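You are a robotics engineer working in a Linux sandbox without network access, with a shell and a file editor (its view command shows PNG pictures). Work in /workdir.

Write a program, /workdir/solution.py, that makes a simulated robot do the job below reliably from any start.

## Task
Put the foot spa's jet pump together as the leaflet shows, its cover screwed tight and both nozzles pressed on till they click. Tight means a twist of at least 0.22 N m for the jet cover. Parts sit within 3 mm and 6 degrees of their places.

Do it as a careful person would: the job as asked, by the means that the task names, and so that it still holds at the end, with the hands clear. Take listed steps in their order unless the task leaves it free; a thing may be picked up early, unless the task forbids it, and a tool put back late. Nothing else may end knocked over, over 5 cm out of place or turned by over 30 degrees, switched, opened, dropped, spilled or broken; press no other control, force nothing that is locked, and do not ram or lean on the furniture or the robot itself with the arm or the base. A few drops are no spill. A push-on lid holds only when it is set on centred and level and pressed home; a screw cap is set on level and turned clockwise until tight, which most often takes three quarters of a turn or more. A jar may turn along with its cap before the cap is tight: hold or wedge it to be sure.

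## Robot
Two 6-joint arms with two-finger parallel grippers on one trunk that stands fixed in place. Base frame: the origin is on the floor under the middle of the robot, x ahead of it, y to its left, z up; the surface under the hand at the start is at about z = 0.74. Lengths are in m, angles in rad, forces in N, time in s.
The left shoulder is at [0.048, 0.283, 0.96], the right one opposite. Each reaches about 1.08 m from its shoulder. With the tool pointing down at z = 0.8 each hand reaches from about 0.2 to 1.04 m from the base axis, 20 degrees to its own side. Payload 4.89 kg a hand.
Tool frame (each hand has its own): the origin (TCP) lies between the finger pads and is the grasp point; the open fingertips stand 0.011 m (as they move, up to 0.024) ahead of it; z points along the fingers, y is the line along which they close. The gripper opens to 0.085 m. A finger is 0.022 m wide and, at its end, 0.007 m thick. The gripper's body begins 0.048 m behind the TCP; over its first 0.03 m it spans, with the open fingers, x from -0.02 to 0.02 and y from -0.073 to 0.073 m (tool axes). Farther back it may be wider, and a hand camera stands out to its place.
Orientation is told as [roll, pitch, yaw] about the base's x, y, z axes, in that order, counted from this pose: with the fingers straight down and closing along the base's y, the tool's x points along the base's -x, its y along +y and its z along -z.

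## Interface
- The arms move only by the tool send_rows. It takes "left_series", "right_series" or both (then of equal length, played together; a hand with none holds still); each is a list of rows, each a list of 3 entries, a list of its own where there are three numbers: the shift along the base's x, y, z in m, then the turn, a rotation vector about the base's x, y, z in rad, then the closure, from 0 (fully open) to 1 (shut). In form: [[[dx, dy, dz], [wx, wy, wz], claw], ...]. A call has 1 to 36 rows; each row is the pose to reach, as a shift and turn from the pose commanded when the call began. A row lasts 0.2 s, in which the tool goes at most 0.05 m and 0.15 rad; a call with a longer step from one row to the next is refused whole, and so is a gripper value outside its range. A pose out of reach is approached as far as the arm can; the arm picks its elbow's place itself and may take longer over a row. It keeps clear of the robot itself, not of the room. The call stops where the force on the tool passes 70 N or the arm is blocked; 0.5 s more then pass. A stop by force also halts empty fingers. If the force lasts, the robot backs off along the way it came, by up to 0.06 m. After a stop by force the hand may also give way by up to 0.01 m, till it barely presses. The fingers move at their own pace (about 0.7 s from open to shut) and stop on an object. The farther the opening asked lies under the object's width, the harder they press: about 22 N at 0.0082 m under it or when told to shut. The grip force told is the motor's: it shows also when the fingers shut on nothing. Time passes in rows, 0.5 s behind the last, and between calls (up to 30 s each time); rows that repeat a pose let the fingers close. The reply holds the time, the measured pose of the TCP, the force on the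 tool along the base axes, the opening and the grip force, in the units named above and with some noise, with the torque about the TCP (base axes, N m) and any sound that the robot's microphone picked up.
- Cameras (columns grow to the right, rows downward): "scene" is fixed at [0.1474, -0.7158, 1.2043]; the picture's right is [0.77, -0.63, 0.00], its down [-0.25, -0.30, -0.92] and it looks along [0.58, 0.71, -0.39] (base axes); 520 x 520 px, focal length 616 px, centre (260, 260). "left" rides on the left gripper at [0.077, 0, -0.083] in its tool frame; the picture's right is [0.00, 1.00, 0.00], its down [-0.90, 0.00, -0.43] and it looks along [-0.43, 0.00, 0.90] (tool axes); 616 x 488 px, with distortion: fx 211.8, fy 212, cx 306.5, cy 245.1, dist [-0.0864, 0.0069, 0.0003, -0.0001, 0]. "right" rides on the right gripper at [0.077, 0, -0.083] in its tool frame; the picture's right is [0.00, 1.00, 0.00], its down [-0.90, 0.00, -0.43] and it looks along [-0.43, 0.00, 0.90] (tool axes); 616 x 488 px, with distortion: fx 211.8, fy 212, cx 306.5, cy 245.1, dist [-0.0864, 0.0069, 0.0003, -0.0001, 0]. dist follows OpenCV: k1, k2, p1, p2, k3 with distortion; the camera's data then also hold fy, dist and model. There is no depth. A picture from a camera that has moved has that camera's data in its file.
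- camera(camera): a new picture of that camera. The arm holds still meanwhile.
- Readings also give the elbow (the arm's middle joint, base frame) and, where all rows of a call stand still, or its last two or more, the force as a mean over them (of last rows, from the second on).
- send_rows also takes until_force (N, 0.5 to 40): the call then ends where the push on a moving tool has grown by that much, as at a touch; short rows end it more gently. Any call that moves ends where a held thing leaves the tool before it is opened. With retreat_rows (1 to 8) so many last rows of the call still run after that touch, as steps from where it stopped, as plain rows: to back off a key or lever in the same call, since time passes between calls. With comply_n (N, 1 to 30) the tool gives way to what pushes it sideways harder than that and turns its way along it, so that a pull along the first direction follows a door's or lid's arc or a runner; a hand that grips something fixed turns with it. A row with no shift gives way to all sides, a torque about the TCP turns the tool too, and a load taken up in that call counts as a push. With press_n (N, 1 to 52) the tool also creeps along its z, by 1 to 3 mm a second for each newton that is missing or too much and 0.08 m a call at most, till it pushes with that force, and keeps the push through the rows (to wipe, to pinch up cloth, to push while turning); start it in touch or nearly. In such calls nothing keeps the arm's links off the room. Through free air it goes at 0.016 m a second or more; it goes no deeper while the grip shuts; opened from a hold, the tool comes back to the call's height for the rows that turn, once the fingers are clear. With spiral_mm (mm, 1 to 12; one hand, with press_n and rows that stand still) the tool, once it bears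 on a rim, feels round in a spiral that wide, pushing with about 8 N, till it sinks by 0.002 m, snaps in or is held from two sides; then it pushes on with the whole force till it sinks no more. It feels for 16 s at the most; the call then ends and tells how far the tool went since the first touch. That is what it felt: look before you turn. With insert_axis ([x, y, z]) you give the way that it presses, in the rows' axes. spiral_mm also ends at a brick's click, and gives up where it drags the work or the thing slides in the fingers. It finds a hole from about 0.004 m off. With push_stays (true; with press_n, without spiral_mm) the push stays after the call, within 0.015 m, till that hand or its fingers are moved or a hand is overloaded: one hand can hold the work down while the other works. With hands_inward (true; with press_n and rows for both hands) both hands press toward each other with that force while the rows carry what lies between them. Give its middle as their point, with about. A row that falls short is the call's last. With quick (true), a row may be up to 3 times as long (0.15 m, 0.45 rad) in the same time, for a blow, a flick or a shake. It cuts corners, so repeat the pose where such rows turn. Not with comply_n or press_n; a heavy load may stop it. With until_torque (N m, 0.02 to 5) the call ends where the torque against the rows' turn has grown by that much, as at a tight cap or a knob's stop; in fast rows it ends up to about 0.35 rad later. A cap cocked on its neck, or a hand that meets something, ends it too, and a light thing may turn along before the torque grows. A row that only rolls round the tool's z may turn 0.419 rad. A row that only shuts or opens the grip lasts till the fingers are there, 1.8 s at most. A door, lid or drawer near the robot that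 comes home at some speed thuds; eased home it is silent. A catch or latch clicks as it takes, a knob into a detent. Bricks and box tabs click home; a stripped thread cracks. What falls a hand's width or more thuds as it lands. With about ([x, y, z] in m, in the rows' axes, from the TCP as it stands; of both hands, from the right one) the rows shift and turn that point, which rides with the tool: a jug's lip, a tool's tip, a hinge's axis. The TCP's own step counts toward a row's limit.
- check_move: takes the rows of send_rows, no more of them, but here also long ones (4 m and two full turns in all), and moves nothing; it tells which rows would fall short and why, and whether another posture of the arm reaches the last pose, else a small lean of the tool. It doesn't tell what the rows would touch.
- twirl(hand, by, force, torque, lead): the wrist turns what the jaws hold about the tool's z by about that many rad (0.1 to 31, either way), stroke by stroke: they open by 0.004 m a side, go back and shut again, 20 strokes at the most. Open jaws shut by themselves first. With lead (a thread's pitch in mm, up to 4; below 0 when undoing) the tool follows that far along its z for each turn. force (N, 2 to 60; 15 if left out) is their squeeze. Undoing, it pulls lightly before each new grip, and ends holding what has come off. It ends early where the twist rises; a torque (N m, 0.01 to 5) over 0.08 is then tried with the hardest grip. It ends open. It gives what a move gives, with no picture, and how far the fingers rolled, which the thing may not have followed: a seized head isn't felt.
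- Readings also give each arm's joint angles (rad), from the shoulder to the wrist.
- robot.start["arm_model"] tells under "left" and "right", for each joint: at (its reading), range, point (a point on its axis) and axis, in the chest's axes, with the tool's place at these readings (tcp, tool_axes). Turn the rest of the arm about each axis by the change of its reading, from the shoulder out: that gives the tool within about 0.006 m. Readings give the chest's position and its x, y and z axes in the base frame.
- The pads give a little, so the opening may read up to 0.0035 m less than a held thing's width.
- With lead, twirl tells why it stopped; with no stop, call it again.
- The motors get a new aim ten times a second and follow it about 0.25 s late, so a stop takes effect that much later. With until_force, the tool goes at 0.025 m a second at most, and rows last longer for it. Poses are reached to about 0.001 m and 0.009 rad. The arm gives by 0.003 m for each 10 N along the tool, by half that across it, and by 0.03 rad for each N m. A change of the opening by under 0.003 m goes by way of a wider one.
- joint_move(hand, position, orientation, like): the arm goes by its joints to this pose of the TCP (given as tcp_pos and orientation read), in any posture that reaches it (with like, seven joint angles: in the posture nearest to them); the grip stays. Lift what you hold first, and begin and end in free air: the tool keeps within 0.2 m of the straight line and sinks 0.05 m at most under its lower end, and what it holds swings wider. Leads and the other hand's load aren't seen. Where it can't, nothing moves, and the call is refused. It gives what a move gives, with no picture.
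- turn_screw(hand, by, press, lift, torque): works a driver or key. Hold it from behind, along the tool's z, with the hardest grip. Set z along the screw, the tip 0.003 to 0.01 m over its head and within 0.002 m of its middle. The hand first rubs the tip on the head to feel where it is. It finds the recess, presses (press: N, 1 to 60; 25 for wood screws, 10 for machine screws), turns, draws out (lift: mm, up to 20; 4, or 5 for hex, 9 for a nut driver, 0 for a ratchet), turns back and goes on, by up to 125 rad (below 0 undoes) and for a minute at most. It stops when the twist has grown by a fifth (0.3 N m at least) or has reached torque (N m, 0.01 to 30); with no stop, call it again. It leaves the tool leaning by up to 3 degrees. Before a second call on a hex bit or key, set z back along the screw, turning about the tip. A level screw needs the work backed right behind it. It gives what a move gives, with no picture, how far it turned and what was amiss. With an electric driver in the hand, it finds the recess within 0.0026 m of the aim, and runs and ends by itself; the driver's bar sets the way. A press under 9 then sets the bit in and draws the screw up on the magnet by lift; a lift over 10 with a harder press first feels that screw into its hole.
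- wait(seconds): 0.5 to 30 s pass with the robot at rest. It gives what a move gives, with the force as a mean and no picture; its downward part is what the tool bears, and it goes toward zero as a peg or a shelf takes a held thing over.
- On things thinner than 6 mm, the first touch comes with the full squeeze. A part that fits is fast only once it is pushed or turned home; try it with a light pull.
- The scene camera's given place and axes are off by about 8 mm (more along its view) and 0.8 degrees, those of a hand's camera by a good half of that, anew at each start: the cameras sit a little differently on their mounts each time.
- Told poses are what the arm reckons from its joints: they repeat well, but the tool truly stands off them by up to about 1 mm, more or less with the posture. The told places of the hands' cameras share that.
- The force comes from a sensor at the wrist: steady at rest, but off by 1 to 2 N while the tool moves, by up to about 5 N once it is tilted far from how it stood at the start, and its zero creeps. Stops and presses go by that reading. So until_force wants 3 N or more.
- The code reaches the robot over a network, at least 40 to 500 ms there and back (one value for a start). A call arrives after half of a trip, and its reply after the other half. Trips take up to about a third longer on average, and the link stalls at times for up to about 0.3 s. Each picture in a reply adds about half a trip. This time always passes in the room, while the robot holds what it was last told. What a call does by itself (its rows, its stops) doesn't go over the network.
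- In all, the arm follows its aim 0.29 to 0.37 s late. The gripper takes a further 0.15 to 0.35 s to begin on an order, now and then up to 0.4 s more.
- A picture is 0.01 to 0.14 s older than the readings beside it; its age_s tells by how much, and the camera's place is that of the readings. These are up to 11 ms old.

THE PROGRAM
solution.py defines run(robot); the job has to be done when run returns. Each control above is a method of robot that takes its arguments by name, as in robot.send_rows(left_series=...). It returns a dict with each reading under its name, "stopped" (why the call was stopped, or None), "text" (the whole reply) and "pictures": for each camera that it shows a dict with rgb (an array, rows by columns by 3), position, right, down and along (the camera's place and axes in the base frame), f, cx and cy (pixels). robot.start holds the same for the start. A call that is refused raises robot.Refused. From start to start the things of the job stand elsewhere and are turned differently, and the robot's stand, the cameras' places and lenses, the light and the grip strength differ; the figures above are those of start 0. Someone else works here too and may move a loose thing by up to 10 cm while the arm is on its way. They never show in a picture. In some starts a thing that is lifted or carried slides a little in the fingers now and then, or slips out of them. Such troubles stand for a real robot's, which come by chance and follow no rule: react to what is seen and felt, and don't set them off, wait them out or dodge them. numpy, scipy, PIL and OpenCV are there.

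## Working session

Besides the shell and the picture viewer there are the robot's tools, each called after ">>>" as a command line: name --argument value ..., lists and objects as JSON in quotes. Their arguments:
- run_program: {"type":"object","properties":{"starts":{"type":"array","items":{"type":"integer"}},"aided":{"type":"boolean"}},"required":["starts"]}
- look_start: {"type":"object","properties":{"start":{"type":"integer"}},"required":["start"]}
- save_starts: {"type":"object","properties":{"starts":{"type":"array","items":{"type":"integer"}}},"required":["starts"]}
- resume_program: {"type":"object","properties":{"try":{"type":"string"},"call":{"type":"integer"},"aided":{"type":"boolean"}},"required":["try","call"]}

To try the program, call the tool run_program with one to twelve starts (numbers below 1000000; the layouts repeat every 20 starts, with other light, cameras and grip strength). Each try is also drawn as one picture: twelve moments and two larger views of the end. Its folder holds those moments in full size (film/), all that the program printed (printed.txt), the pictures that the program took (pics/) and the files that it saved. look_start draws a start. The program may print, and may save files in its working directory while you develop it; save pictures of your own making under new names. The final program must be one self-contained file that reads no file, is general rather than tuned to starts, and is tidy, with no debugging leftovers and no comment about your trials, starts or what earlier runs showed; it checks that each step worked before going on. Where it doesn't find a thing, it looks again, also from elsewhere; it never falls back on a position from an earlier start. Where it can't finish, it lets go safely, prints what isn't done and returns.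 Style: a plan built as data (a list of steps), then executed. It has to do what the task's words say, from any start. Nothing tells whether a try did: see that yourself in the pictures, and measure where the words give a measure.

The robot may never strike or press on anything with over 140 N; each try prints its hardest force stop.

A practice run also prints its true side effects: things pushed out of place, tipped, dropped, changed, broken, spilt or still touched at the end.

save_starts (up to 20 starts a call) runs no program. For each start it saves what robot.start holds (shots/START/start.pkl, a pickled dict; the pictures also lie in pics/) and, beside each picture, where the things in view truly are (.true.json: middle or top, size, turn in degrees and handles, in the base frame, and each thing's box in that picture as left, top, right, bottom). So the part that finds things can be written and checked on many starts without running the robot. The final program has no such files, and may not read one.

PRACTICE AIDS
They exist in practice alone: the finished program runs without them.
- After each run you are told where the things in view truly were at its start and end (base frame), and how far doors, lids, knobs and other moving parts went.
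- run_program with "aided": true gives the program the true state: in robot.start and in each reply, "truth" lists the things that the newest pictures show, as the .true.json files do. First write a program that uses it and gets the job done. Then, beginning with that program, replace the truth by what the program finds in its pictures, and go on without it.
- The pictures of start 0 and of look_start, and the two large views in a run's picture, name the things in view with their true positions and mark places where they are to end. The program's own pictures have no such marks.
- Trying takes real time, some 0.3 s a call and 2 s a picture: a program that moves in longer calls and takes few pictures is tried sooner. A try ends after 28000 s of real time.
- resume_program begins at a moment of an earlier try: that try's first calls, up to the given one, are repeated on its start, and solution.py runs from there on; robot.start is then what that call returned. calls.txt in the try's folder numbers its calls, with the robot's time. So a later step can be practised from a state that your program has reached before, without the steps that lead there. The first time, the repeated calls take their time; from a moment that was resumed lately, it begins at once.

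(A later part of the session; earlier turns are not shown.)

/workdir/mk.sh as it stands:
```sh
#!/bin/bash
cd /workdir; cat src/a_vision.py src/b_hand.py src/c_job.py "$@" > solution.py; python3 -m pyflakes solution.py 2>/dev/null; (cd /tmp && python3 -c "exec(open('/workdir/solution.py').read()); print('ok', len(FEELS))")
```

```bash
cd /workdir && ./mk.sh && diff solution.py my/cand3.py && wc solution.py && sed -n 1,420p solution.py
```

```text
ok 40
 1551  8890 70570 solution.py
"""Assembles the foot spa's jet pump as its leaflet shows.

Shaft, thrust bush, impeller and hair screen go into the housing, the cover is screwed on
tight, and a nozzle is snapped onto each of its spouts. The job is the list PLAN at the end.
"""
from contextlib import suppress
from dataclasses import dataclass, replace
from itertools import product
from typing import Callable

import cv2
import numpy as np
from scipy.ndimage import gaussian_filter1d
from scipy.optimize import least_squares
from scipy.spatial.transform import Rotation

MM = 0.001
UP = np.array([0.0, 0.0, 1.0])


class Trouble(Exception):
    """A step did not go as it should; it may be tried again."""


class Stuck(Exception):
    """The job cannot go on."""


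# ---------------------------------------------------------------- the bench and the kit

TABLE_Z = 0.740
BENCH = (0.24, 1.12, -0.66, 0.74)   # x and y limits of the area that is searched
RIM_Z = TABLE_Z + 0.107             # the housing's rim
FLOOR_Z = RIM_Z - 0.038             # and its floor
BORE = 0.0355                       # its inner radius
SPOUT_ARM = 0.036                   # from the cover's axis to a spout's
SPOUT_TOP = 0.021                   # above the cover's foot
PLATE = (0.065, 0.055)              # half sides of the plate on which the pump is bolted
LEAFLET_HALF, LEAFLET_DEPTH, LEAFLET_HEIGHT = 0.21, 0.14, 0.265


@dataclass(frozen=True)
class Edge:
    """A visible edge of a round thing. Lengths are in mm, from the middle of its foot."""
    span: str           # "all", "far" or "near" arc of a circle, or a cylinder's "sides"
    radius: float
    height: float
    channel: str        # see View.channel
    step: float         # how much higher the channel is inside the edge than outside
    top: float = 0.0    # where "sides" end


@dataclass(frozen=True)
class Part:
    name: str
    height: float
    radius: float
    width: float        # where it is gripped
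    grip: float         # how far the fingertips then are above its foot
    catch: float        # z of its foot where it may catch on its way home
    seat: float         # z of its foot once it is set in place
    home: float         # the same after a push
    edges: tuple


SHAFT = Part("shaft", 0.038, 0.004, 0.008, 0.024, FLOOR_Z, FLOOR_Z - 0.010, FLOOR_Z - 0.010,
             (Edge("far", 4.1, 37.3, "blue", -0.3), Edge("sides", 4.4, 15, "blue", -0.3, 36)))
BUSH = Part("bush", 0.009, 0.010, 0.020, 0.0025, RIM_Z - 0.010, FLOOR_Z, FLOOR_Z,
            (Edge("far", 9.7, 9, "red", 0.5), Edge("all", 3.9, 9.5, "red", -0.3),
             Edge("sides", 9.7, 2, "red", 0.4, 9)))
IMPELLER = Part("impeller", 0.022, 0.026, 0.018, 0.014, RIM_Z - 0.010, RIM_Z - 0.029, RIM_Z - 0.029,
                (Edge("far", 25.7, 6.7, "blue", 0.3), Edge("near", 25.6, 4, "blue", 0.25),
                 Edge("all", 3.9, 22, "blue", -0.2)))
SCREEN = Part("screen", 0.017, 0.0395, 0.014, 0.006, RIM_Z, RIM_Z - 0.006, RIM_Z - 0.006,
              (Edge("all", 39, 3, "grey", 0.08), Edge("far", 6.7, 17, "light", -0.25),
               Edge("sides", 6.8, 6, "light", -0.25, 16)))
COVER = Part("cover", 0.028, 0.049, 0.040, 0.017, RIM_Z, RIM_Z - 0.0033, RIM_Z - 0.0033,
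             (Edge("far", 48.7, 11.7, "grey", 0.1), Edge("near", 49, 10, "grey", 0.1)))
NOZZLE = Part("nozzle", 0.018, 0.009, 0.015, 0.0105, RIM_Z + 0.014, RIM_Z + 0.009, RIM_Z + 0.004,
              (Edge("far", 7.5, 17.7, "light", -0.35), Edge("sides", 7.5, 11, "light", -0.3, 18),
               Edge("all", 2.6, 18.3, "light", -0.1)))
COVER_TIGHT_Z = RIM_Z - 0.008       # of the cover's foot
BARE_SHAFT_EDGES = (Edge("far", 4.1, 37.3, "grey", 0.1), Edge("sides", 4.2, 8, "grey", 0.1, 36))
RIM_EDGES = (Edge("far", 43.7, 0, "cream", 0.12), Edge("all", 39.8, 0, "light", -0.15))
MOUTH_EDGES = (Edge("all", 2.7, 0, "light", -0.15),)

# ---------------------------------------------------------------- pictures

CHANNELS = {"light": (1 / 3, 1 / 3, 1 / 3), "red": (1, -1, 0), "blue": (-1, 0, 1),
            "grey": (0.5, -1, 0.5), "cream": (1, -0.25, -0.75)}


def unit(v):
    return v / np.maximum(np.linalg.norm(v, axis=-1, keepdims=True), 1e-12)


def at(xy, z):
    return np.array([xy[0], xy[1], z], float)


def heading(angle):
    return np.stack([np.cos(angle), np.sin(angle), np.zeros_like(angle, float)], -1)


def around(count):
    return np.arange(count) * 2 * np.pi / count


def wrap(angle, period=2 * np.pi):
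    return (angle + period / 2) % period - period / 2


def apart(a, b):
    """Level distance."""
    return np.linalg.norm(np.asarray(a)[..., :2] - np.asarray(b)[..., :2], axis=-1)


def pose(yaw, lean=0.0):
    """A turn from upright; lean tips the top backwards, which for a hand is towards its camera."""
    return Rotation.from_euler("yz", [-lean, yaw])


def post_distance(posts, points):
    """From each point to the nearest post, an upright cylinder (x, y, top, radius); below 0 inside."""
    beside, above = apart(points[:, None], posts) - posts[:, 3], points[:, 2:] - posts[:, 2]
    inside = np.minimum(np.maximum(beside, above), 0)
    return (np.hypot(np.maximum(beside, 0), np.maximum(above, 0)) + inside).min(1)


def first_hit(posts, eye, points):
    """The z at which the line of sight through each point first meets a post; 0 if it meets none."""
    slopes, hit = (points - eye) / (points - eye)[:, 2:], np.zeros(len(points))
    for z in np.arange(TABLE_Z, eye[2], 0.006):
        if (tall := posts[posts[:, 2] > z]).size:
            hit[post_distance(tall, eye + slopes * (z - eye[2])) < 0.002] = z
    return hit


def tip_length(gap):
    """How far the fingertips stand ahead of the TCP."""
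    return np.sqrt(0.057 ** 2 - (gap / 2 - 0.0055) ** 2) - 0.0329


class View:
    """A hand camera's picture. The mount is the camera's offset from the TCP and its turn."""

    def __init__(self, picture, tcp, turn, gap, mount):
        self.told_axes = np.stack([picture[k] for k in ("right", "down", "along")], 1)
        self.tcp, self.turn, self.gap = np.array(tcp), turn, gap
        self.focal = np.array([picture["f"], picture.get("fy", picture["f"])])
        self.middle = np.array([picture["cx"], picture["cy"]])
        self.dist = np.array(picture.get("dist", np.zeros(5)), float)
        self.set_mount(mount)
        rgb = cv2.GaussianBlur(np.asarray(picture["rgb"], np.float32), (0, 0), 0.6)
        self.colour = rgb / self._table_colour(rgb)

    def set_mount(self, mount):
        self.eye = self.tcp + self.told_axes @ mount[:3]
        self.axes = self.told_axes @ Rotation.from_rotvec(mount[3:]).as_matrix()

    def _table_colour(self, rgb):
        x, y = np.meshgrid(np.arange(0.35, 0.95, 0.01), self.eye[1] + np.arange(-0.35, 0.35, 0.01))
        seen = self.sample(rgb, np.stack([x, y, np.full_like(x, TABLE_Z)], -1)).reshape(-1, 3)
        seen = seen[np.isfinite(seen).all(1)]
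        if len(seen) < 100:
            seen = rgb[::8, ::8].reshape(-1, 3)
        green = seen[:, 1] - (seen[:, 0] + seen[:, 2]) / 2
        return np.maximum(np.median(seen[green >= np.percentile(green, 50)], 0), 5)

    def channel(self, name):
        """A mix of the colours, in which the table is 1 for "light" and 0 for the others."""
        return self.colour @ np.array(CHANNELS[name], np.float32)

    def least(self, mixes):
        """The least of several mixes (red, green, blue, constant)."""
        mixes = np.array(mixes, np.float32)
        return (self.colour @ mixes[:, :3].T + mixes[:, 3]).min(2)

    def bare_table(self):
        """1 where the picture has the table's tint, 0 where it has not."""
        light = self.channel("light")
        tint = np.maximum(abs(self.channel("grey")), abs(self.channel("blue")) / 2) / (light + 0.02)
        return np.clip((0.15 - tint) / 0.06, 0, 1) * (light > 0.4)

    def project(self, points):
        p = (points - self.eye) @ self.axes
        depth = np.maximum(p[..., 2], 1e-6)
        x, y = p[..., 0] / depth, p[..., 1] / depth
        k1, k2, p1, p2, k3 = self.dist
        r2 = np.minimum(x * x + y * y, 9.0)
        gain = 1 + r2 * (k1 + r2 * (k2 + r2 * k3))
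        bent = np.stack([x * gain + 2 * p1 * x * y + p2 * (r2 + 2 * x * x),
                         y * gain + 2 * p2 * x * y + p1 * (r2 + 2 * y * y)], -1)
        return np.clip(self.middle + self.focal * bent, -5000, 5000)

    def hidden(self, points):
        """Whether the camera's own gripper is in the way of these points."""
        axes = self.turn.as_matrix()
        eye, rays = (self.eye - self.tcp) @ axes, (points - self.eye) @ axes
        cross = eye + rays * (-0.012 - eye[0]) / np.maximum(rays[..., :1], 1e-6)
        beside = 1.35 * abs(cross[..., 1]) > self.gap / 2 - 0.005
        return (cross[..., 2] > -tip_length(self.gap) - 0.003) & (beside | (cross[..., 2] > 0.035))

    @staticmethod
    def lookup(image, pixels):
        """The image at a 2-D array of pixels; NaN outside it."""
        return cv2.remap(image, pixels.astype(np.float32), None, cv2.INTER_LINEAR,
                         borderValue=(np.nan,) * 3)

    def sample(self, image, points):
        return self.lookup(image, self.project(points))


# ---------------------------------------------------------------- finding things roughly

MAP_STEP = 0.002


@dataclass(frozen=True)
class Patch:
    """How a thing shows from afar: the least of its colour mixes steps between two radii (mm)."""
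    mixes: tuple
    step: float
    inner: float
    outer: float
    height: float


BLUE = ((-1, 0, 1, 0),)
RED = ((1, -1, 0, 0), (1, 0, -1, 0))
CREAM = ((1, 0, -1, 0), (0, 1, 0, 0))
GREY = ((1.5, -1.5, 0, 0), (0, -1, 1, 0))
BLACK = ((-1, 0, 0, 1), (0, -1, 0, 1), (0, 0, -1, 1))
WHITE = ((1, 0, 0, -0.9), (0, 0, 1, -0.9), (2, -2, 0, 0), (0, -2, 2, 0))
PATCHES = {
    "housing": Patch(CREAM, 0.12, 34, 58, 88),
    "block": Patch(BLUE, 0.25, 28.5, 47, 14),
    "shaft": Patch(WHITE, 0.2, 12, 29, 5),
    "bush": Patch(RED, 0.35, 6, 17, 6),
    "impeller": Patch(BLUE, 0.25, 20, 30, 7),
    "screen": Patch(GREY, 0.06, 34, 45, 2),
    "cover": Patch(GREY, 0.08, 44, 56, 8),
    "nozzle": Patch(BLACK, 0.45, 3, 17, 14),
}


def shifted(chart, offsets):
    """A chart of the bench, read at each of these offsets (mm)."""
    shifts = np.rint(np.asarray(offsets)[:, :2] * MM / MAP_STEP).astype(int)
    pad, (rows, columns) = abs(shifts).max(), chart.shape
    chart = np.pad(chart, pad, constant_values=np.nan)
    return np.stack([chart[i:i + rows, j:j + columns] for i, j in pad + shifts])


def disc_score(patch, values, table):
    inner, outer = patch.inner * heading(around(24)), patch.outer * heading(around(24))
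    steps = np.clip(shifted(values, inner) - shifted(values, outer), 0, 1)
    steps *= 0.4 + 0.6 * shifted(table, outer)
    return cv2.GaussianBlur(np.nan_to_num(steps).mean(0), (0, 0), 1.0)


def bar_score(patch, values, table):
    inner = np.array([(x * patch.inner, 0, 0) for x in (-1, -0.5, 0, 0.5, 1)])
    outer = np.vstack([inner + (0, 10, 0), inner - (0, 10, 0), (patch.outer, 0, 0), (-patch.outer, 0, 0)])
    values = np.clip(cv2.GaussianBlur(values, (0, 0), 0.7), 0, 1)
    steps = [(shifted(values, turn.apply(inner)).min(0) - shifted(values, turn.apply(outer)).max(0))
             * (0.5 + 0.5 * shifted(table, turn.apply(outer)).mean(0)) for turn in map(pose, around(16) / 2)]
    return np.nan_to_num(steps).max(0)


def spot(view, name):
    """Places on the bench that look like this thing, as (score, xy), the best first."""
    patch = PATCHES[name]
    x, y = np.meshgrid(np.arange(*BENCH[:2], MAP_STEP), np.arange(*BENCH[2:], MAP_STEP), indexing="ij")
    points = np.stack([x, y, np.full_like(x, TABLE_Z + patch.height * MM)], -1)
    pixels = view.project(points)
    pixels[view.hidden(points) | (apart(points, view.eye) > 1.7 * (view.eye[2] - TABLE_Z))] = -9
    values, table = (view.lookup(image, pixels) for image in (view.least(patch.mixes), view.bare_table()))
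    score, found = (bar_score if name == "shaft" else disc_score)(patch, values / patch.step, table), []
    while len(found) < 5 and score.max() > 0.3:
        best = points[np.unravel_index(score.argmax(), score.shape)]
        found.append((float(score.max()), best[:2]))
        score[apart(points, best) < patch.outer * MM] = 0
    return found


# ---------------------------------------------------------------- measuring things closely

class Outline:
    """Points on a round thing's visible edges, relative to the middle of its foot."""

    def __init__(self, view, edges, foot, axis=UP):
        self.view = view
        self.images = {e.channel: view.channel(e.channel) for e in edges}
        sight = foot - view.eye
        away = sight - axis * (sight @ axis) + 1e-9
        reach = np.linalg.norm(away)
        away = away / reach
        across = np.cross(axis, away)
        points, normals, owners = [], [], []
        for index, edge in enumerate(edges):
            radius = edge.radius * MM
            limb = np.arccos(-min(1.0, radius / reach))     # where the wall turns into view
            if edge.span == "sides":
                heights = np.tile(np.arange(edge.height, edge.top, 1.2), 2)
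                angles = np.repeat([limb, -limb], len(heights) // 2)
            else:
                angles = wrap(around(int(np.clip(6 * edge.radius, 24, 96))))
                if edge.span != "all":
                    angles = angles[(abs(angles) <= limb) == (edge.span == "far")]
                heights = np.full(len(angles), edge.height)
            outward = np.outer(np.cos(angles), away) + np.outer(np.sin(angles), across)
            points.append(radius * outward + np.outer(heights * MM, axis))
            normals.append(outward)
            owners += [index] * len(angles)
        self.points, self.normals = np.vstack(points), np.vstack(normals)
        self.owners = np.array(owners)
        self.steps = np.array([edges[i].step for i in owners])
        self.channels = np.array([edges[i].channel for i in owners])
        along = np.where(np.array([edges[i].span == "sides" for i in owners])[:, None],
                         axis, np.cross(axis, self.normals))
        pixels = view.project(foot + self.points)
        tangent = unit(view.project(foot + self.points + along * 1e-4) - pixels)
        self.outward = tangent[:, ::-1] * [1, -1]           # the edges' normals in the picture
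        moved = view.project(foot + self.points + self.normals * 1e-4) - pixels
        self.outward *= np.sign((moved * self.outward).sum(1))[:, None]

    def _values(self, pixels):
        """Each point's own channel at its row of pixels, in units of its step."""
        values = np.zeros(pixels.shape[:2])
        for name, image in self.images.items():
            rows = self.channels == name
            if rows.any():
                values[rows] = self.view.lookup(image, pixels[rows])
        return values / self.steps[:, None]

    def match(self, feet):
        """How well (up to 1) the edges show for each of these places."""
        pixels = self.view.project(self.points[:, None] + feet[None])
        out = 1.5 * self.outward[:, None]
        steps = self._values(pixels - out) - self._values(pixels + out)
        return np.nan_to_num(np.tanh(1.5 * steps)).mean(0)

    def trace(self, points, width):
        """Finds the edges within so many pixels of these points; returns the share found."""
        offsets = np.arange(-width - 1, width + 1.01, 0.25)
        pixels = self.view.project(points)
        values = self._values(pixels[:, None] + offsets[:, None] * self.outward[:, None])
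        slope = np.nan_to_num(-4 * gaussian_filter1d(values, 2.0, axis=1, order=1, mode="nearest"))
        rows, k = np.arange(len(points)), slope[:, 4:-4].argmax(1) + 4
        before, peak, after = slope[rows, k - 1], slope[rows, k], slope[rows, k + 1]
        self.found = (peak >= before) & (peak >= after) & (peak > 0.1)
        shift = offsets[k] + 0.125 * (before - after) / np.minimum(before - 2 * peak + after, -1e-9)
        self.traced = pixels + np.where(self.found, shift, 0)[:, None] * self.outward
        return self.found.mean()

    def misses(self, points):
        """Pixels by which these points lie outside the traced edges."""
        return ((self.view.project(points) - self.traced) * self.outward).sum(1)[self.found]

    def agreement(self, points):
        return (abs(self.misses(points)) < 0.8).sum() / len(points)


def grid(*spans):
    """All shifts within the (half width, step) given for x, y and z."""
    axes = [np.arange(-half, half + step / 2, step) for half, step in spans]
    return np.stack(np.meshgrid(*axes), -1).reshape(-1, 3)


def refine(view, edges, foot, free):
    """Moves an outline along the free axes onto the nearest edges; returns as measure does."""
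    outline = Outline(view, edges, foot)
    for width in (2.5, 1.5):
        if outline.trace(foot + outline.points, width) < 0.2:
            return foot, 0.0
        fit = least_squares(lambda q: outline.misses(foot + q @ free + outline.points),
                            np.zeros(len(free)), loss="soft_l1", f_scale=0.5)
        foot = foot + fit.x @ free
    return foot, outline.agreement(foot + outline.points)


def measure(view, edges, foot, within, rise=0.0):
    """Fits an upright thing near this place; its height is free only if rise is given.

    Returns the middle of its foot and the share of its outline that agrees.
    """
    step = np.linalg.norm(foot - view.eye) / view.focal[0] * 1.3
    feet = foot + grid((within, step), (within, step), (rise, 0.003))
    outline = Outline(view, edges, foot)
    matches = np.concatenate([outline.match(feet[i:i + 1000]) for i in range(0, len(feet), 1000)])
    likeliest = feet[np.argsort(-matches)[:8]]
    free = np.eye(3)[:3 if rise else 2] * MM
    return max((refine(view, edges, each, free) for each in likeliest), key=lambda fit: fit[1])


def fit_housing(views, rims, mount):
    """Fits the camera's mount and the housing's axis to its rim, seen near `rims` in each view."""
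    outlines = [Outline(view, RIM_EDGES, rim) for view, rim in zip(views, rims)]
    for outline, rim in zip(outlines, rims):
        outline.trace(rim + outline.points, 2.0)
    start = at(np.mean(rims, 0), RIM_Z)

    def rim_points(q, outline):
        outline.view.set_mount(mount + q[:6] * MM)
        wider = q[8:][outline.owners, None] * MM * outline.normals
        return start + at(q[6:8] * MM, 0) + outline.points + wider

    def misses(q):
        expected = np.r_[q[:3] / 8, q[3:6] / 12, q[8:] / 0.1]
        return np.concatenate([o.misses(rim_points(q, o)) for o in outlines] + [expected])

    q = least_squares(misses, np.zeros(10)).x
    for outline in outlines:
        outline.trace(rim_points(q, outline), 1.5)
    q = least_squares(misses, q, loss="soft_l1", f_scale=0.3).x
    agreement = min(o.agreement(rim_points(q, o)) for o in outlines)
    return mount + q[:6] * MM, start[:2] + q[6:8] * MM, agreement
```

```bash
cd /workdir && sed -n 420,1000p solution.py
```

```text
def find_spouts(view, foot):
    """The middle between the spouts of a cover with its foot near here, and their line's direction."""
    light, arms = view.channel("light"), SPOUT_ARM + np.arange(-6, 6.1, 0.75) * MM
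    places = (foot + UP * SPOUT_TOP + arms[:, None, None] * heading(around(300))).reshape(-1, 3)

    def ring(radius):
        return np.nan_to_num(view.sample(light, places[:, None] + radius * MM * heading(around(12))))

    dark = np.sort(ring(3.8), 1)[:, :6].mean(1) - ring(1.2).mean(1)
    best = np.argsort(-dark)[:400]
    places, dark = places[best], dark[best]
    fitting = abs(apart(places[:, None], places) - 2 * SPOUT_ARM) < 0.002
    pairs = np.where(fitting, np.minimum.outer(dark, dark) + np.add.outer(dark, dark), -9)
    mouths = places[list(np.unravel_index(pairs.argmax(), pairs.shape))]
    (a, a_agrees), (b, b_agrees) = (measure(view, MOUTH_EDGES, mouth, 0.002) for mouth in mouths)
    if min(a_agrees, b_agrees) < 0.5 or abs(apart(a, b) - 2 * SPOUT_ARM) > 0.004:
        raise Trouble("the cover's spouts were not made out")
    return (a + b) / 2, np.arctan2(a[1] - b[1], a[0] - b[0])


def rise_across(view, channel, lines, normals, step):
    """How clearly (up to 1) the channel rises along the normals, for each line of points."""
    image = view.channel(channel)
    rise = view.sample(image, lines + normals) - view.sample(image, lines - normals)
    return np.nan_to_num(np.tanh(rise / step) * ~view.hidden(lines)).mean(1)


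def plate_yaw(view, housing):
    """The direction of the long side of the pump's plate."""
    yaws, score = np.arange(0, np.pi, 0.01)[:, None], 0
    for k in range(4):
        out, along = heading(yaws + k * np.pi / 2), heading(yaws + (k + 1) * np.pi / 2)
        side = out * PLATE[k % 2] + along * np.linspace(-1, 1, 30)[:, None] * PLATE[1 - k % 2]
        score += rise_across(view, "grey", at(housing, TABLE_Z + 0.003) + side, -0.003 * out, 0.06)
    return yaws[score.argmax(), 0]


def leaflet_face(view, housing):
    """Points all over the face of the leaflet that leans behind the pump; none if it is not seen."""
    yaws, distances = np.meshgrid(np.arange(-0.5, 0.5, 0.02), np.arange(0.1, 0.4, 0.004))
    backs = heading(yaws.reshape(-1, 1))
    feet = at(housing, TABLE_Z) + distances.reshape(-1, 1, 1) * backs
    lines = feet + np.arange(-0.4, 0.4, 0.01)[:, None] * np.cross(UP, backs)
    score = rise_across(view, "cream", lines, 0.005 * backs, 0.08)
    if score.max() < 0.08:
        return np.zeros((0, 3))
    line, back = lines[score.argmax()], backs[score.argmax(), 0]
    paper = rise_across(view, "cream", line[:, None], 0.005 * back, 0.04) - 0.3 * ~view.hidden(line)
    count = round(2 * LEAFLET_HALF / 0.01) + 1
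    covered = np.convolve(paper, np.ones(count), "valid")
    firsts = np.flatnonzero(covered > covered.max() - 1)
    foot = line[firsts[0]:firsts[-1] + count:2]
    slope = LEAFLET_DEPTH * back + LEAFLET_HEIGHT * UP
    return (foot[:, None] + np.linspace(0, 1, 14)[:, None] * slope).reshape(-1, 3)


# ---------------------------------------------------------------- telling how a fallen part lies

@dataclass(frozen=True)
class Shape:
    """A part as a stack of drums. Lengths are in mm and angles in degrees."""
    mixes: tuple        # its colour, as in Patch
    step: float
    drums: tuple        # (radius, bottom, top, darkness), from the foot up
    tilts: tuple        # at which it comes to rest
    hold: float         # how far from its foot it is gripped when it has fallen over
    steady: float       # the tilt from which it settles on its foot

    @property
    def length(self):
        return self.drums[-1][2] * MM

    def depth(self, tilt):
        """How far it reaches below the middle of its foot at this tilt (rad)."""
        return MM * max(radius * abs(np.sin(tilt)) - height * np.cos(tilt)
                        for radius, *ends, _ in self.drums for height in ends)


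SHAPES = {
    "shaft": Shape(WHITE, 0.2, ((4, 0, 38, 0),), (0, 60, 90), 27, 0),
    "bush": Shape(RED, 0.35, ((4, 0, 0, 1), (10, 0, 9, 0), (4, 9, 9, 1)), (0, 90), 12, 30),
    "impeller": Shape(BLUE, 0.25, ((4, 0, 0, 1), (26, 0, 6, 0), (17, 6, 12, 0), (9, 12, 22, 0),
                                   (4, 22, 22, 1)), (0, 90, 135, 180), 3, 55),
    "screen": Shape(GREY, 0.06, ((39.5, 0, 3, 0), (7, 3, 17, 0.5)), (0, 157, 180), 1.5, 60),
    "cover": Shape(GREY, 0.08, ((49, 0, 12, 0), (20, 12, 28, 0)), (0, 151, 180), 6, 60),
    "nozzle": Shape(GREY, 0.06, ((5, 0, 0, 1), (9, 0, 10, 0), (7.5, 10, 18, 1)), (0, 90, 180), 13, 20),
}


class Silhouette:
    """What several views show round a place, to be compared with a shape drawn there.

    Clutter are the known things as posts; where they show, the shape's colour means little.
    """

    def __init__(self, views, shape, middle, half, clutter):
        self.shape, self.blur, self.samples = shape, max(0.002, half / 16), []
        seen, weights = [], []
        for view in views:
            sight = unit(middle - view.eye)
            across = unit(np.cross(sight, view.axes[:, 0]))
            axes = np.array([across, np.cross(sight, across), sight])
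            points = middle + grid((half, half / 20), (half, half / 20), (0, 1)) @ axes
            dark = np.clip((0.65 - view.colour.max(2)) / 0.2, 0, any(drum[3] for drum in shape.drums))
            own = np.clip(view.least(shape.mixes) / shape.step, dark, 1)
            values = np.vstack([view.sample(image, points[None]) for image in (own, dark)]).T
            hit = first_hit(clutter, view.eye, points)
            clear = np.isfinite(values).all(1) & ~view.hidden(points) & (hit < middle[2] + 0.02)
            self.samples.append((view.eye, sight, unit(points - view.eye)[clear]))
            seen.append(values[clear])
            weights.append(np.where(hit[clear] > 0, 0.2, 1))
        self.seen, self.weights = np.vstack(seen), np.concatenate(weights)

    def draw(self, middles, axis, margin=0.0):
        """What the views would show with the shape's middle at each of these places."""
        layers = []
        for eye, sight, rays in self.samples:
            across = unit(np.cross(rays, axis + 1e-6))
            along = np.cross(across, rays)
            feet = middles - axis * self.shape.length / 2 - eye
            u, v, sine, cosine = feet @ along.T, abs(feet @ across.T), along @ axis, abs(rays @ axis)
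            drawn = np.zeros(u.shape + (2,))
            for radius, bottom, top, dark in self.shape.drums[::-1 if sight @ axis > 0 else 1]:
                radius = radius * MM + margin
                half = (top - bottom) * MM / 2 * sine + margin * (1 - cosine)
                half = half + cosine * np.sqrt(np.maximum(radius ** 2 - v ** 2, 0))
                inside = np.minimum(radius - v, half - abs(u + (top + bottom) * MM / 2 * sine))
                drawn += np.clip(inside / self.blur + 0.5, 0, 1)[..., None] * ((1, dark) - drawn)
            layers.append(drawn)
        return np.concatenate(layers, 1)

    def misses(self, middles, axis):
        lacking = self.draw(middles, axis) - self.seen
        return np.maximum(lacking, lacking * self.weights[:, None]).reshape(len(middles), -1)

    def contrast(self, middle, axis):
        """By how much (up to 1) its colour shows more within the shape than round it."""
        body, wider, widest = (self.draw(middle[None], axis, m)[0, :, 0] for m in (0, 0.002, 0.007))
        own, border = self.seen[:, 0], widest - wider
        return body @ own / (body.sum() + 1) - border @ (own * self.weights) / (border.sum() + 1)


def resting_pose(views, part, xy, clutter):
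    """Fits a part that may lie any way; returns its foot, yaw, tilt and contrast."""
    shape, size = SHAPES[part.name], max(part.radius, part.height / 2)
    silhouette = Silhouette(views, shape, at(xy, TABLE_Z + 0.012), size + 0.022, clutter)
    shifts = grid((0.016, 0.004), (0.016, 0.004), (0, 1))
    if part is SHAFT:
        shifts = grid((0.024, 0.006), (0.024, 0.006), (0.009, 0.018)) + 0.009 * UP
    fits = []
    for tilt in np.radians(shape.tilts):
        middles = at(xy, TABLE_Z + shape.depth(tilt) + shape.length / 2 * np.cos(tilt)) + shifts
        turns = [pose(yaw, tilt) for yaw in around(16 if np.sin(tilt) > 0.01 else 1)]
        errors = np.array([(silhouette.misses(middles, turn.apply(UP)) ** 2).sum(1) for turn in turns])
        i, j = np.unravel_index(errors.argmin(), errors.shape)

        def placed(q, middle=middles[j], turn=turns[i]):
            return middle + q[:3] * MM, turn.apply(unit(at(q[3:] * MM / size, 1)))

        def misses(q, tilt=tilt, placed=placed):
            middle, axis = placed(q)
            unlikely = (0.3 * q[2], 10 * (np.arccos(axis[2]) - tilt))
            return np.r_[silhouette.misses(middle[None], axis)[0], unlikely]

        fit = least_squares(misses, np.full(5, 0.1), max_nfev=30)
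        fits.append((fit.cost, *placed(fit.x)))
    _, middle, axis = min(fits, key=lambda fit: fit[0])
    return (middle - axis * shape.length / 2, np.arctan2(-axis[1], -axis[0]), np.arccos(axis[2]),
            silhouette.contrast(middle, axis))


# ---------------------------------------------------------------- looking into the housing

def shade_mask(view, part):
    """Where the picture has the look that this part has in the housing's shade, from 0 to 1."""
    light = cv2.GaussianBlur(view.channel("light"), (0, 0), 1.0) + 0.02
    if part is SHAFT:
        level = cv2.morphologyEx(light, cv2.MORPH_TOPHAT, np.ones((19, 19))) / light / 0.22
    else:
        level = view.least(SHAPES[part.name].mixes) / light / 0.5
    return np.clip(level - 0.5, 0, 1)


def footprint_in_housing(views, part, housing):
    """The places in the housing that this part covers, and the z at which the views agree on them."""
    places = at(housing, 0) + grid((BORE, 0.0015), (BORE, 0.0015), (0, 1))
    places, heights = places[apart(places, housing) < BORE - MM], np.arange(FLOOR_Z + 0.004, RIM_Z, 0.002)
    points = places + heights[:, None, None] * UP
    covered = np.nan_to_num([view.sample(shade_mask(view, part), points) for view in views]).min(0)
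    level = covered.sum(1).argmax()
    places = places[covered[level] > 0.5]
    return places[(apart(places[:, None], places) < 0.004).sum(1) > 10], heights[level]


# ---------------------------------------------------------------- the arms

NO_SHIFT = NO_TURN = np.zeros(3)
FULL_GAP = 0.085
EMPTY_GAP = 0.003                   # fingers that shut further hold nothing
FINGER_HALF = 0.011
FINGER_SECTION = MM * np.array([(x, y, 0) for y, half in ((0, 11), (7, 11), (13, 7))
                                for x in np.linspace(-half, half, 5)])
MAX_STRETCH = 0.985
TRUNK_X = 0.17                      # the wrists stay ahead of this
MAX_TWIST = 2.9                     # of a wrist, either way
TRAVEL_Z = RIM_Z + 0.075            # a TCP height at which anything held clears the housing
# Balls (x, y, z, radius) that wrap a hand pointing straight down, and its camera, from the TCP.
BODY = np.array([(0, 0, 0.070, 0.030), (0, 0, 0.105, 0.042), (0, 0, 0.170, 0.048), (0, 0, 0.240, 0.060),
                 (0.030, 0, 0.092, 0.024), (-0.080, 0, 0.088, 0.027)])


def evenly(count):
    """The shares of a way that is gone in so many equal rows."""
    return np.arange(1, count + 1) / count


def hull(gap):
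    """The balls of BODY and those round the fingers."""
    tip = 0.006 - tip_length(gap)
    finger = np.array([(0.006, gap / 2 + 0.004, tip, 0.006), (-0.006, gap / 2 + 0.004, tip, 0.006),
                       (0, gap / 2 + 0.004, tip + 0.018, 0.012), (0, gap / 2 + 0.012, tip + 0.042, 0.018),
                       (0, gap / 8 + 0.040, 0.060, 0.024)])
    return np.vstack([BODY, finger, finger * [1, -1, 1, 1]])


@dataclass
class Load:
    """A part in a hand."""
    part: Part
    foot: np.ndarray    # from the TCP, with the hand straight down
    lean: float         # of the hand, when the part is upright
    yaw: float          # of the part, less the hand's


class Hand:
    """One arm. It keeps track of the commanded pose, from which all rows are counted."""

    def __init__(self, robot, side):
        self.robot, self.side = robot, side
        self.click = np.zeros(3)    # where it was when something last clicked home
        self.read(robot.start)
        self.aim, self.turn = self.pos, self.measured_turn
        self.claw = 1 - min(1.0, self.gap / FULL_GAP)
        self.load = None
        self.mount = None           # of its camera, see View
        self.housing = None         # the housing's axis as this arm reckons it
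        self.z_error = 0.0          # by how much it reckons heights too high there
        self.origin = self.pos      # where it began
        self.rest = np.array([0.48, 0.63 if side == "left" else -0.63, 1.05])   # out of the other's way
        model = robot.start["arm_model"][side]
        joints, axes = np.array(model["point"]), np.array(model["axis"])
        self.shoulder = joints[0] + robot.start["chest position"]
        self.length = sum(np.linalg.norm(np.cross(joints[b] - joints[a], axes[1]))
                          for a, b in ((1, 3), (3, 4)))
        self.offset = (joints[6] - joints[0]) @ axes[1]
        self.wrist = abs((joints[6] - joints[4]) @ axes[5])
        self.tool = abs((model["tcp"] - joints[5]) @ axes[6])

    def read(self, reply):
        self.reply = reply
        self.pos = np.array(reply[f"{self.side}_tcp_pos"])
        self.measured_turn = Rotation.from_euler("xyz", reply[f"{self.side}_orientation"])
        self.gap = reply[f"{self.side}_finger_gap"]
        self.force = np.array(reply[f"{self.side}_wrist_force"])
        self.twist = reply[f"{self.side}_moment"][2]
        if "snap" in reply["text"]:
            self.click = self.pos
        return reply

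    @property
    def yaw(self):
        return self.turn.as_euler("xyz")[2]

    def bearing(self, place):
        """The yaw at which the wrist is in the middle of its range there."""
        x, y = np.asarray(place)[:2] - self.shoulder[:2]
        return np.arctan2(y, x) - np.arcsin(np.clip(self.offset / np.hypot(x, y), -1, 1))

    def level(self, place, yaw):
        """The hand straight down with this yaw or the opposite one, whichever suits the wrist there."""
        bearing = self.bearing(place)
        return pose(bearing + wrap(yaw - bearing, np.pi))

    def links(self, pos, turn):
        """Where the wrist's bend and the forearm's end are at this pose."""
        back = turn.apply(UP)
        wrist = pos + back * self.tool
        across = heading(self.bearing(wrist) + np.pi / 2)
        bend = wrist - unit(np.cross(across, back)) * self.wrist
        return np.array([bend, bend - across * self.offset])

    def stretch(self, pos, turn):
        """How far the arm is stretched at this pose; 1 is a straight elbow."""
        return np.linalg.norm(self.links(pos, turn)[1] - self.shoulder) / self.length

    def room(self, posts, pos, turn, gap):
        """How near hand and wrist come at this pose to trunk, table or posts (x, y, top, radius)."""
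        balls = hull(gap)
        middles = np.vstack([self.links(pos, turn), pos + turn.apply(balls[:, :3])])
        radii = np.r_[0.075, 0.075, balls[:, 3]]
        return min((middles[:, 0] - radii).min() - TRUNK_X,
                   (middles[:, 2] - radii)[:2 + len(BODY)].min() - TABLE_Z,
                   (post_distance(posts, middles) - radii).min())

    def in_reach(self, pos, turn):
        """This place, drawn towards the shoulder as far as it has to be."""
        inward = unit(at(self.shoulder - pos, 0))
        while self.stretch(pos, turn) > MAX_STRETCH:
            pos = pos + 0.002 * inward
        return pos

    def slide(self, pos, turn, shares, **options):
        """Sends rows at these shares of the way to a pose; returns why they stopped, if so."""
        shift, swing = pos - self.aim, (turn * self.turn.inv()).as_rotvec()
        return self.play(shift, swing, shares, **options)

    def play(self, shift, swing, shares, **options):
        rows = [[(shift * s).tolist(), (swing * s).tolist(), float(self.claw)] for s in shares]
        stopped = self.read(self.robot.send_rows(**{f"{self.side}_series": rows}, **options))["stopped"]
        share = 1.0
        if stopped:
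            shares = np.linspace(0, 1, 2001)[:, None]
            turns = Rotation.from_rotvec(shares * swing) * self.turn * self.measured_turn.inv()
            off = np.linalg.norm(self.aim + shares * shift - self.pos, axis=1)
            share = shares[np.hypot(off, 0.1 * turns.magnitude()).argmin(), 0]
        self.aim = self.aim + share * shift
        self.turn = Rotation.from_rotvec(share * swing) * self.turn
        short = "out of reach" in self.reply["text"]
        if short or "now the measured one" in (stopped or ""):
            self.aim, self.turn = self.pos, self.measured_turn
        if self.load and (self.gap < EMPTY_GAP or "left the tool" in (stopped or "")):
            self.load = None
            raise Trouble("it slipped out of the fingers")
        if short:
            raise Trouble(f"the {self.side} arm does not reach that far")
        return stopped

    def move(self, pos, turn=None, gap=None, speed=0.22):
        """Goes straight through free air, starting and ending gently."""
        turn = self.turn if turn is None else turn
        if gap is not None:
            self.claw = 1 - gap / FULL_GAP
        angle = (turn * self.turn.inv()).magnitude()
        yaws = [self.bearing(p) + wrap(t.as_euler("xyz")[2] - self.bearing(p))
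                for p, t in ((self.aim, self.turn), (pos, turn))]
        steps = max(np.linalg.norm(pos - self.aim) / (0.2 * speed), angle / 0.14)
        if steps > 30 or abs(yaws[1] - yaws[0]) > 2.5:
            self.move((self.aim + pos) / 2, pose(np.mean(yaws) - yaws[0]) * self.turn, speed=speed)
            return self.move(pos, turn, speed=speed)
        pace = np.r_[0.5, np.ones(int(steps)), 0.5, 0.15]
        stopped = self.slide(pos, turn, np.cumsum(pace) / pace.sum())
        if stopped or np.linalg.norm(self.pos - self.aim) > 0.004:
            self.aim, self.turn = self.pos, self.measured_turn
            raise Trouble(f"the {self.side} arm did not get where it was sent ({stopped})")

    def lower(self, pos, force=4.0, step=0.002):
        """Feels its way to a place; returns whether it touched something on the way."""
        count = int(np.clip(np.ceil(np.linalg.norm(pos - self.aim) / step), 1, 36))
        return bool(self.slide(pos, self.turn, evenly(count), until_force=force))

    def travel(self, pos, turn, gap=None):
        """Goes over everything on the bench to a pose."""
        height = max(TRAVEL_Z, pos[2])
        if self.aim[2] < TRAVEL_Z - 0.001:
            self.move(self.in_reach(at(self.aim, TRAVEL_Z), self.turn))
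        self.move(self.in_reach(at(pos, height), turn), turn, gap)
        if pos[2] < height:
            self.move(pos)

    def set_gap(self, gap):
        self.claw, self.load = 1 - min(gap / FULL_GAP, 1), None
        self.slide(self.aim, self.turn, [0])

    def look(self):
        picture = self.robot.camera(camera=self.side)["pictures"][self.side]
        if self.mount is None:
            offset = np.asarray(picture["position"]) - self.pos
            self.mount = np.r_[[offset @ picture[k] for k in ("right", "down", "along")], 0, 0, 0]
        return View(picture, self.pos, self.turn, self.gap, self.mount)


# ---------------------------------------------------------------- what is known of the bench

MIDDLE = np.array([0.72, 0.05])     # of the hands' common reach
LOOKOUTS = ((0.04, -0.05), (0.20, -0.10), (0.02, -0.20), (0.20, 0.10), (0.02, 0.20), (-0.15, 0.20),
            (0.12, 0.38), (-0.18, 0.01), (-0.15, -0.25), (0.12, -0.42))    # from the housing
LOOKOUT_Z = 1.0
TABLE_HALF = (0.42, 0.61)           # the pump is bolted in the table's middle
TWISTS = (0.0, 1.2, -1.2, 2.2, -2.2)    # a new try comes with the wrist turned anew
SIZES = {"block": (0.040, 0.018), **{p.name: (p.radius, p.height)
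                                     for p in (SHAFT, BUSH, IMPELLER, SCREEN, COVER, NOZZLE)}}
SURE, FAINT = 0.68, 0.4             # scores of sightings


@dataclass
class Sighting:
    name: str
    xy: np.ndarray
    score: float


class Bench:
    """The two hands, and where things were last seen."""

    def __init__(self, robot):
        self.hands = {side: Hand(robot, side) for side in ("left", "right")}
        self.hand = self.hands["right"]     # the one at work
        self.housing = MIDDLE
        self.plate_yaw = 0.0
        self.spout_yaw = None               # of the tight cover
        self.leaflet = np.zeros((0, 3))
        self.seen = []                      # sightings, the surest first
        self.upset = set()                  # the parts that may have fallen over
        self.setbacks = 0

    @property
    def twist(self):
        return TWISTS[self.setbacks % len(TWISTS)]

    def use(self, hand):
        """Sends every hand but this one to rest."""
        for other in self.hands.values():
            if other is not hand and np.linalg.norm(other.aim - other.rest) > 0.01:
                other.travel(other.rest, pose(other.bearing(other.rest)))
        self.hand = hand
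        return hand

    def pump_stretch(self, hand):
        far_spout = self.housing + SPOUT_ARM * unit(self.housing - hand.shoulder[:2])
        return hand.stretch(at(far_spout, RIM_Z + 0.055), pose(0))

    def fitters(self):
        """The hands that reach all over the pump."""
        limit = max(MAX_STRETCH - 0.005, min(map(self.pump_stretch, self.hands.values())))
        return [hand for hand in self.hands.values() if self.pump_stretch(hand) <= limit]

    def fitter(self):
        return self.use(self.hand if self.hand in self.fitters() else self.fitters()[0])

    def goal(self, hand, spout):
        """The axis of the housing (0) or of a spout (1 or -1), as this hand reckons it."""
        return hand.housing + (spout and spout * SPOUT_ARM * heading(self.spout_yaw)[:2])

    def look_from(self, lookout):
        hand = self.use(self.hands["left" if lookout[1] > 0 else "right"])
        hand.travel(hand.in_reach(at(self.housing + lookout, LOOKOUT_Z), pose(0)), pose(0), FULL_GAP)
        return hand.look()

    def fixed_posts(self):
        """The pump, its plate and the leaflet, as posts."""
        pump = (*self.housing, RIM_Z if self.spout_yaw is None else NOZZLE.home + NOZZLE.height, 0.05)
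        tiles = grid(*((half - 0.011, (half - 0.011) / 3) for half in PLATE), (0, 1))
        plate = at(self.housing, TABLE_Z + 0.004) + pose(self.plate_yaw).apply(tiles)
        return np.array([pump] + [(*point, 0.012) for point in (*plate, *self.leaflet + (0.008, 0, 0))])

    def posts(self):
        """The same with the loose things."""
        loose = [(*s.xy, TABLE_Z + SIZES[s.name][1], SIZES[s.name][0] + 0.002)
                 for s in self.seen if s.score > SURE]
        return np.vstack([self.fixed_posts(), *loose])

    def is_free(self, xy):
        """Whether a loose thing can lie there."""
        return ((abs(xy - self.housing) < TABLE_HALF).all()
                and post_distance(self.fixed_posts(), at(xy, TABLE_Z + 0.01)[None])[0] > 0.004)

    def in_sight(self, view, xy):
        place = at(xy, TABLE_Z + 0.01)
        return (np.isfinite(view.sample(view.colour, place[None, None])).all() and not view.hidden(place)
                and apart(place, view.eye) < view.eye[2] - TABLE_Z + 0.25
                and first_hit(self.fixed_posts(), view.eye, place[None])[0] < place[2])

    def note(self, view):
        """Takes in the loose things that this view shows, and doubts those that it ought to show."""
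        new = [Sighting(name, xy, score if self.in_sight(view, xy) else score / 2)
               for name in SIZES if SHAFT in self.upset or name != "shaft" for score, xy in spot(view, name)]
        new = [s for s in new if s.score > FAINT and self.is_free(s.xy)]
        for old in self.seen:
            near = self.in_sight(view, old.xy) and apart(old.xy, view.eye) < 0.2
            old.score *= 0.65 if near else 0.99
        ranked, self.seen = sorted(self.seen + new, key=lambda s: -s.score), []
        for s in ranked:
            if all(s.name != other.name or apart(s.xy, other.xy) > 0.02 for other in self.seen):
                self.seen.append(s)
        return view

    def look_round(self):
        """Lifts the hand at work for a wider view of where it is."""
        hand = self.hand
        turn = pose(hand.yaw)
        hand.travel(hand.in_reach(at(hand.aim, LOOKOUT_Z - 0.03), turn), turn, FULL_GAP)
        self.note(hand.look())

    def forget(self, place, radius):
        self.seen = [s for s in self.seen if apart(s.xy, place) > radius]

    def search(self, part):
        """Yields sightings that may be this part, and looks from more sides when they run out."""
        names, tried = (part.name, "block") if part is SHAFT else (part.name,), []
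        for lookout, least in ((None, SURE), *product(LOOKOUTS, [SURE]), (None, FAINT)):
            if lookout:
                self.note(self.look_from(lookout))
            while fresh := [s for s in self.seen if s.name in names and s.score > least
                            and sum(apart(s.xy, xy) < 0.015 for xy in tried) < 1 + (s.score > SURE)]:
                tried.append(fresh[0].xy)
                yield fresh[0]
                self.setbacks += 1
                if len(tried) > 15:
                    return


# ---------------------------------------------------------------- taking parts up

LEANS = (0.0, 0.15, -0.15, 0.3, -0.3, 0.45, -0.45, 0.6, 0.78)
SET_DOWN_LEAN = 1.2                 # about as far as a hand can lean at the table, camera on top
UPRIGHT = 0.3                       # a part that is tilted more has fallen over
SHAFT_HOLE_Z = 0.006                # the floor of the drying block's hole, above the table
SPARE_GAP = 0.022                   # round a part that is to be gripped
LOOSE_GAP = 0.008                   # round a part that is let go
NARROW_GAP = 0.002


@dataclass
class Grip:
    """A way to grip a part. A fallen part's top is tilted towards the hand's camera."""
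    part: Part
    foot: np.ndarray
    yaw: float
    tilt: float = 0.0
    lean: float = 0.0
    hand: Hand = None

    @property
    def turn(self):
        return pose(self.yaw, self.lean)

    @property
    def width(self):
        return 2 * self.part.radius if self.tilt else self.part.width

    @property
    def gap(self):
        return min(FULL_GAP, self.width + SPARE_GAP)

    @property
    def tcp(self):
        shape, tip, dip = SHAPES[self.part.name], tip_length(self.width), abs(np.sin(self.lean))
        if self.tilt:
            hold = self.foot + pose(self.yaw, self.tilt).apply(shape.hold * MM * UP)
            tips = hold - self.turn.apply(0.005 * UP)
            lowest = self.foot[2] - shape.depth(self.tilt) + 0.0012 + FINGER_HALF * dip
            return at(tips, max(tips[2], lowest)) + self.turn.apply(tip * UP)
        back = np.clip(0.02 * self.lean, -0.006, 0.006)     # towards the fingers' low corner
        height = self.part.grip + (FINGER_HALF - abs(back)) * dip
        return self.foot + height * UP + self.turn.apply([back, 0, tip])


def crowding(clearance):
    return 30 * max(0, 0.02 - clearance) + 200 * max(0, 0.006 - clearance)


def best_grip(bench, hands, grips):
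    """Of these grips, the one with the most room and the least ado, with its hand and lean; or None."""
    posts, fitters, best, least = bench.posts(), bench.fitters(), None, np.inf
    for hand, grip, lean in product(hands, grips, LEANS):
        bearing = hand.bearing(grip.foot + pose(grip.yaw, lean).apply(hand.tool * UP))
        twist = wrap(grip.yaw - bearing)
        grip = replace(grip, yaw=bearing + np.clip(twist, -MAX_TWIST, MAX_TWIST), lean=lean, hand=hand)
        tcp, turn = grip.tcp, grip.turn
        stretch = hand.stretch(tcp, turn)
        if stretch > MAX_STRETCH - 0.005:
            continue
        lean_needed = grip.tilt - np.radians(SHAPES[grip.part.name].steady) - SET_DOWN_LEAN
        cost = (stretch + abs(lean) + 4 * max(0, lean_needed - lean) + 0.5 * bool(lean or hand not in fitters)
                + 0.1 * (hand is not bench.hand) + 0.02 * abs(twist - bench.twist)
                + 2 * max(0, abs(twist) - MAX_TWIST))
        if cost < least:
            on_the_way = (tcp + hand.in_reach(at(tcp, TRAVEL_Z), turn)) / 2
            clearance = min(hand.room(posts, place, turn, grip.gap) for place in (tcp, on_the_way))
            cost += crowding(clearance)
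```

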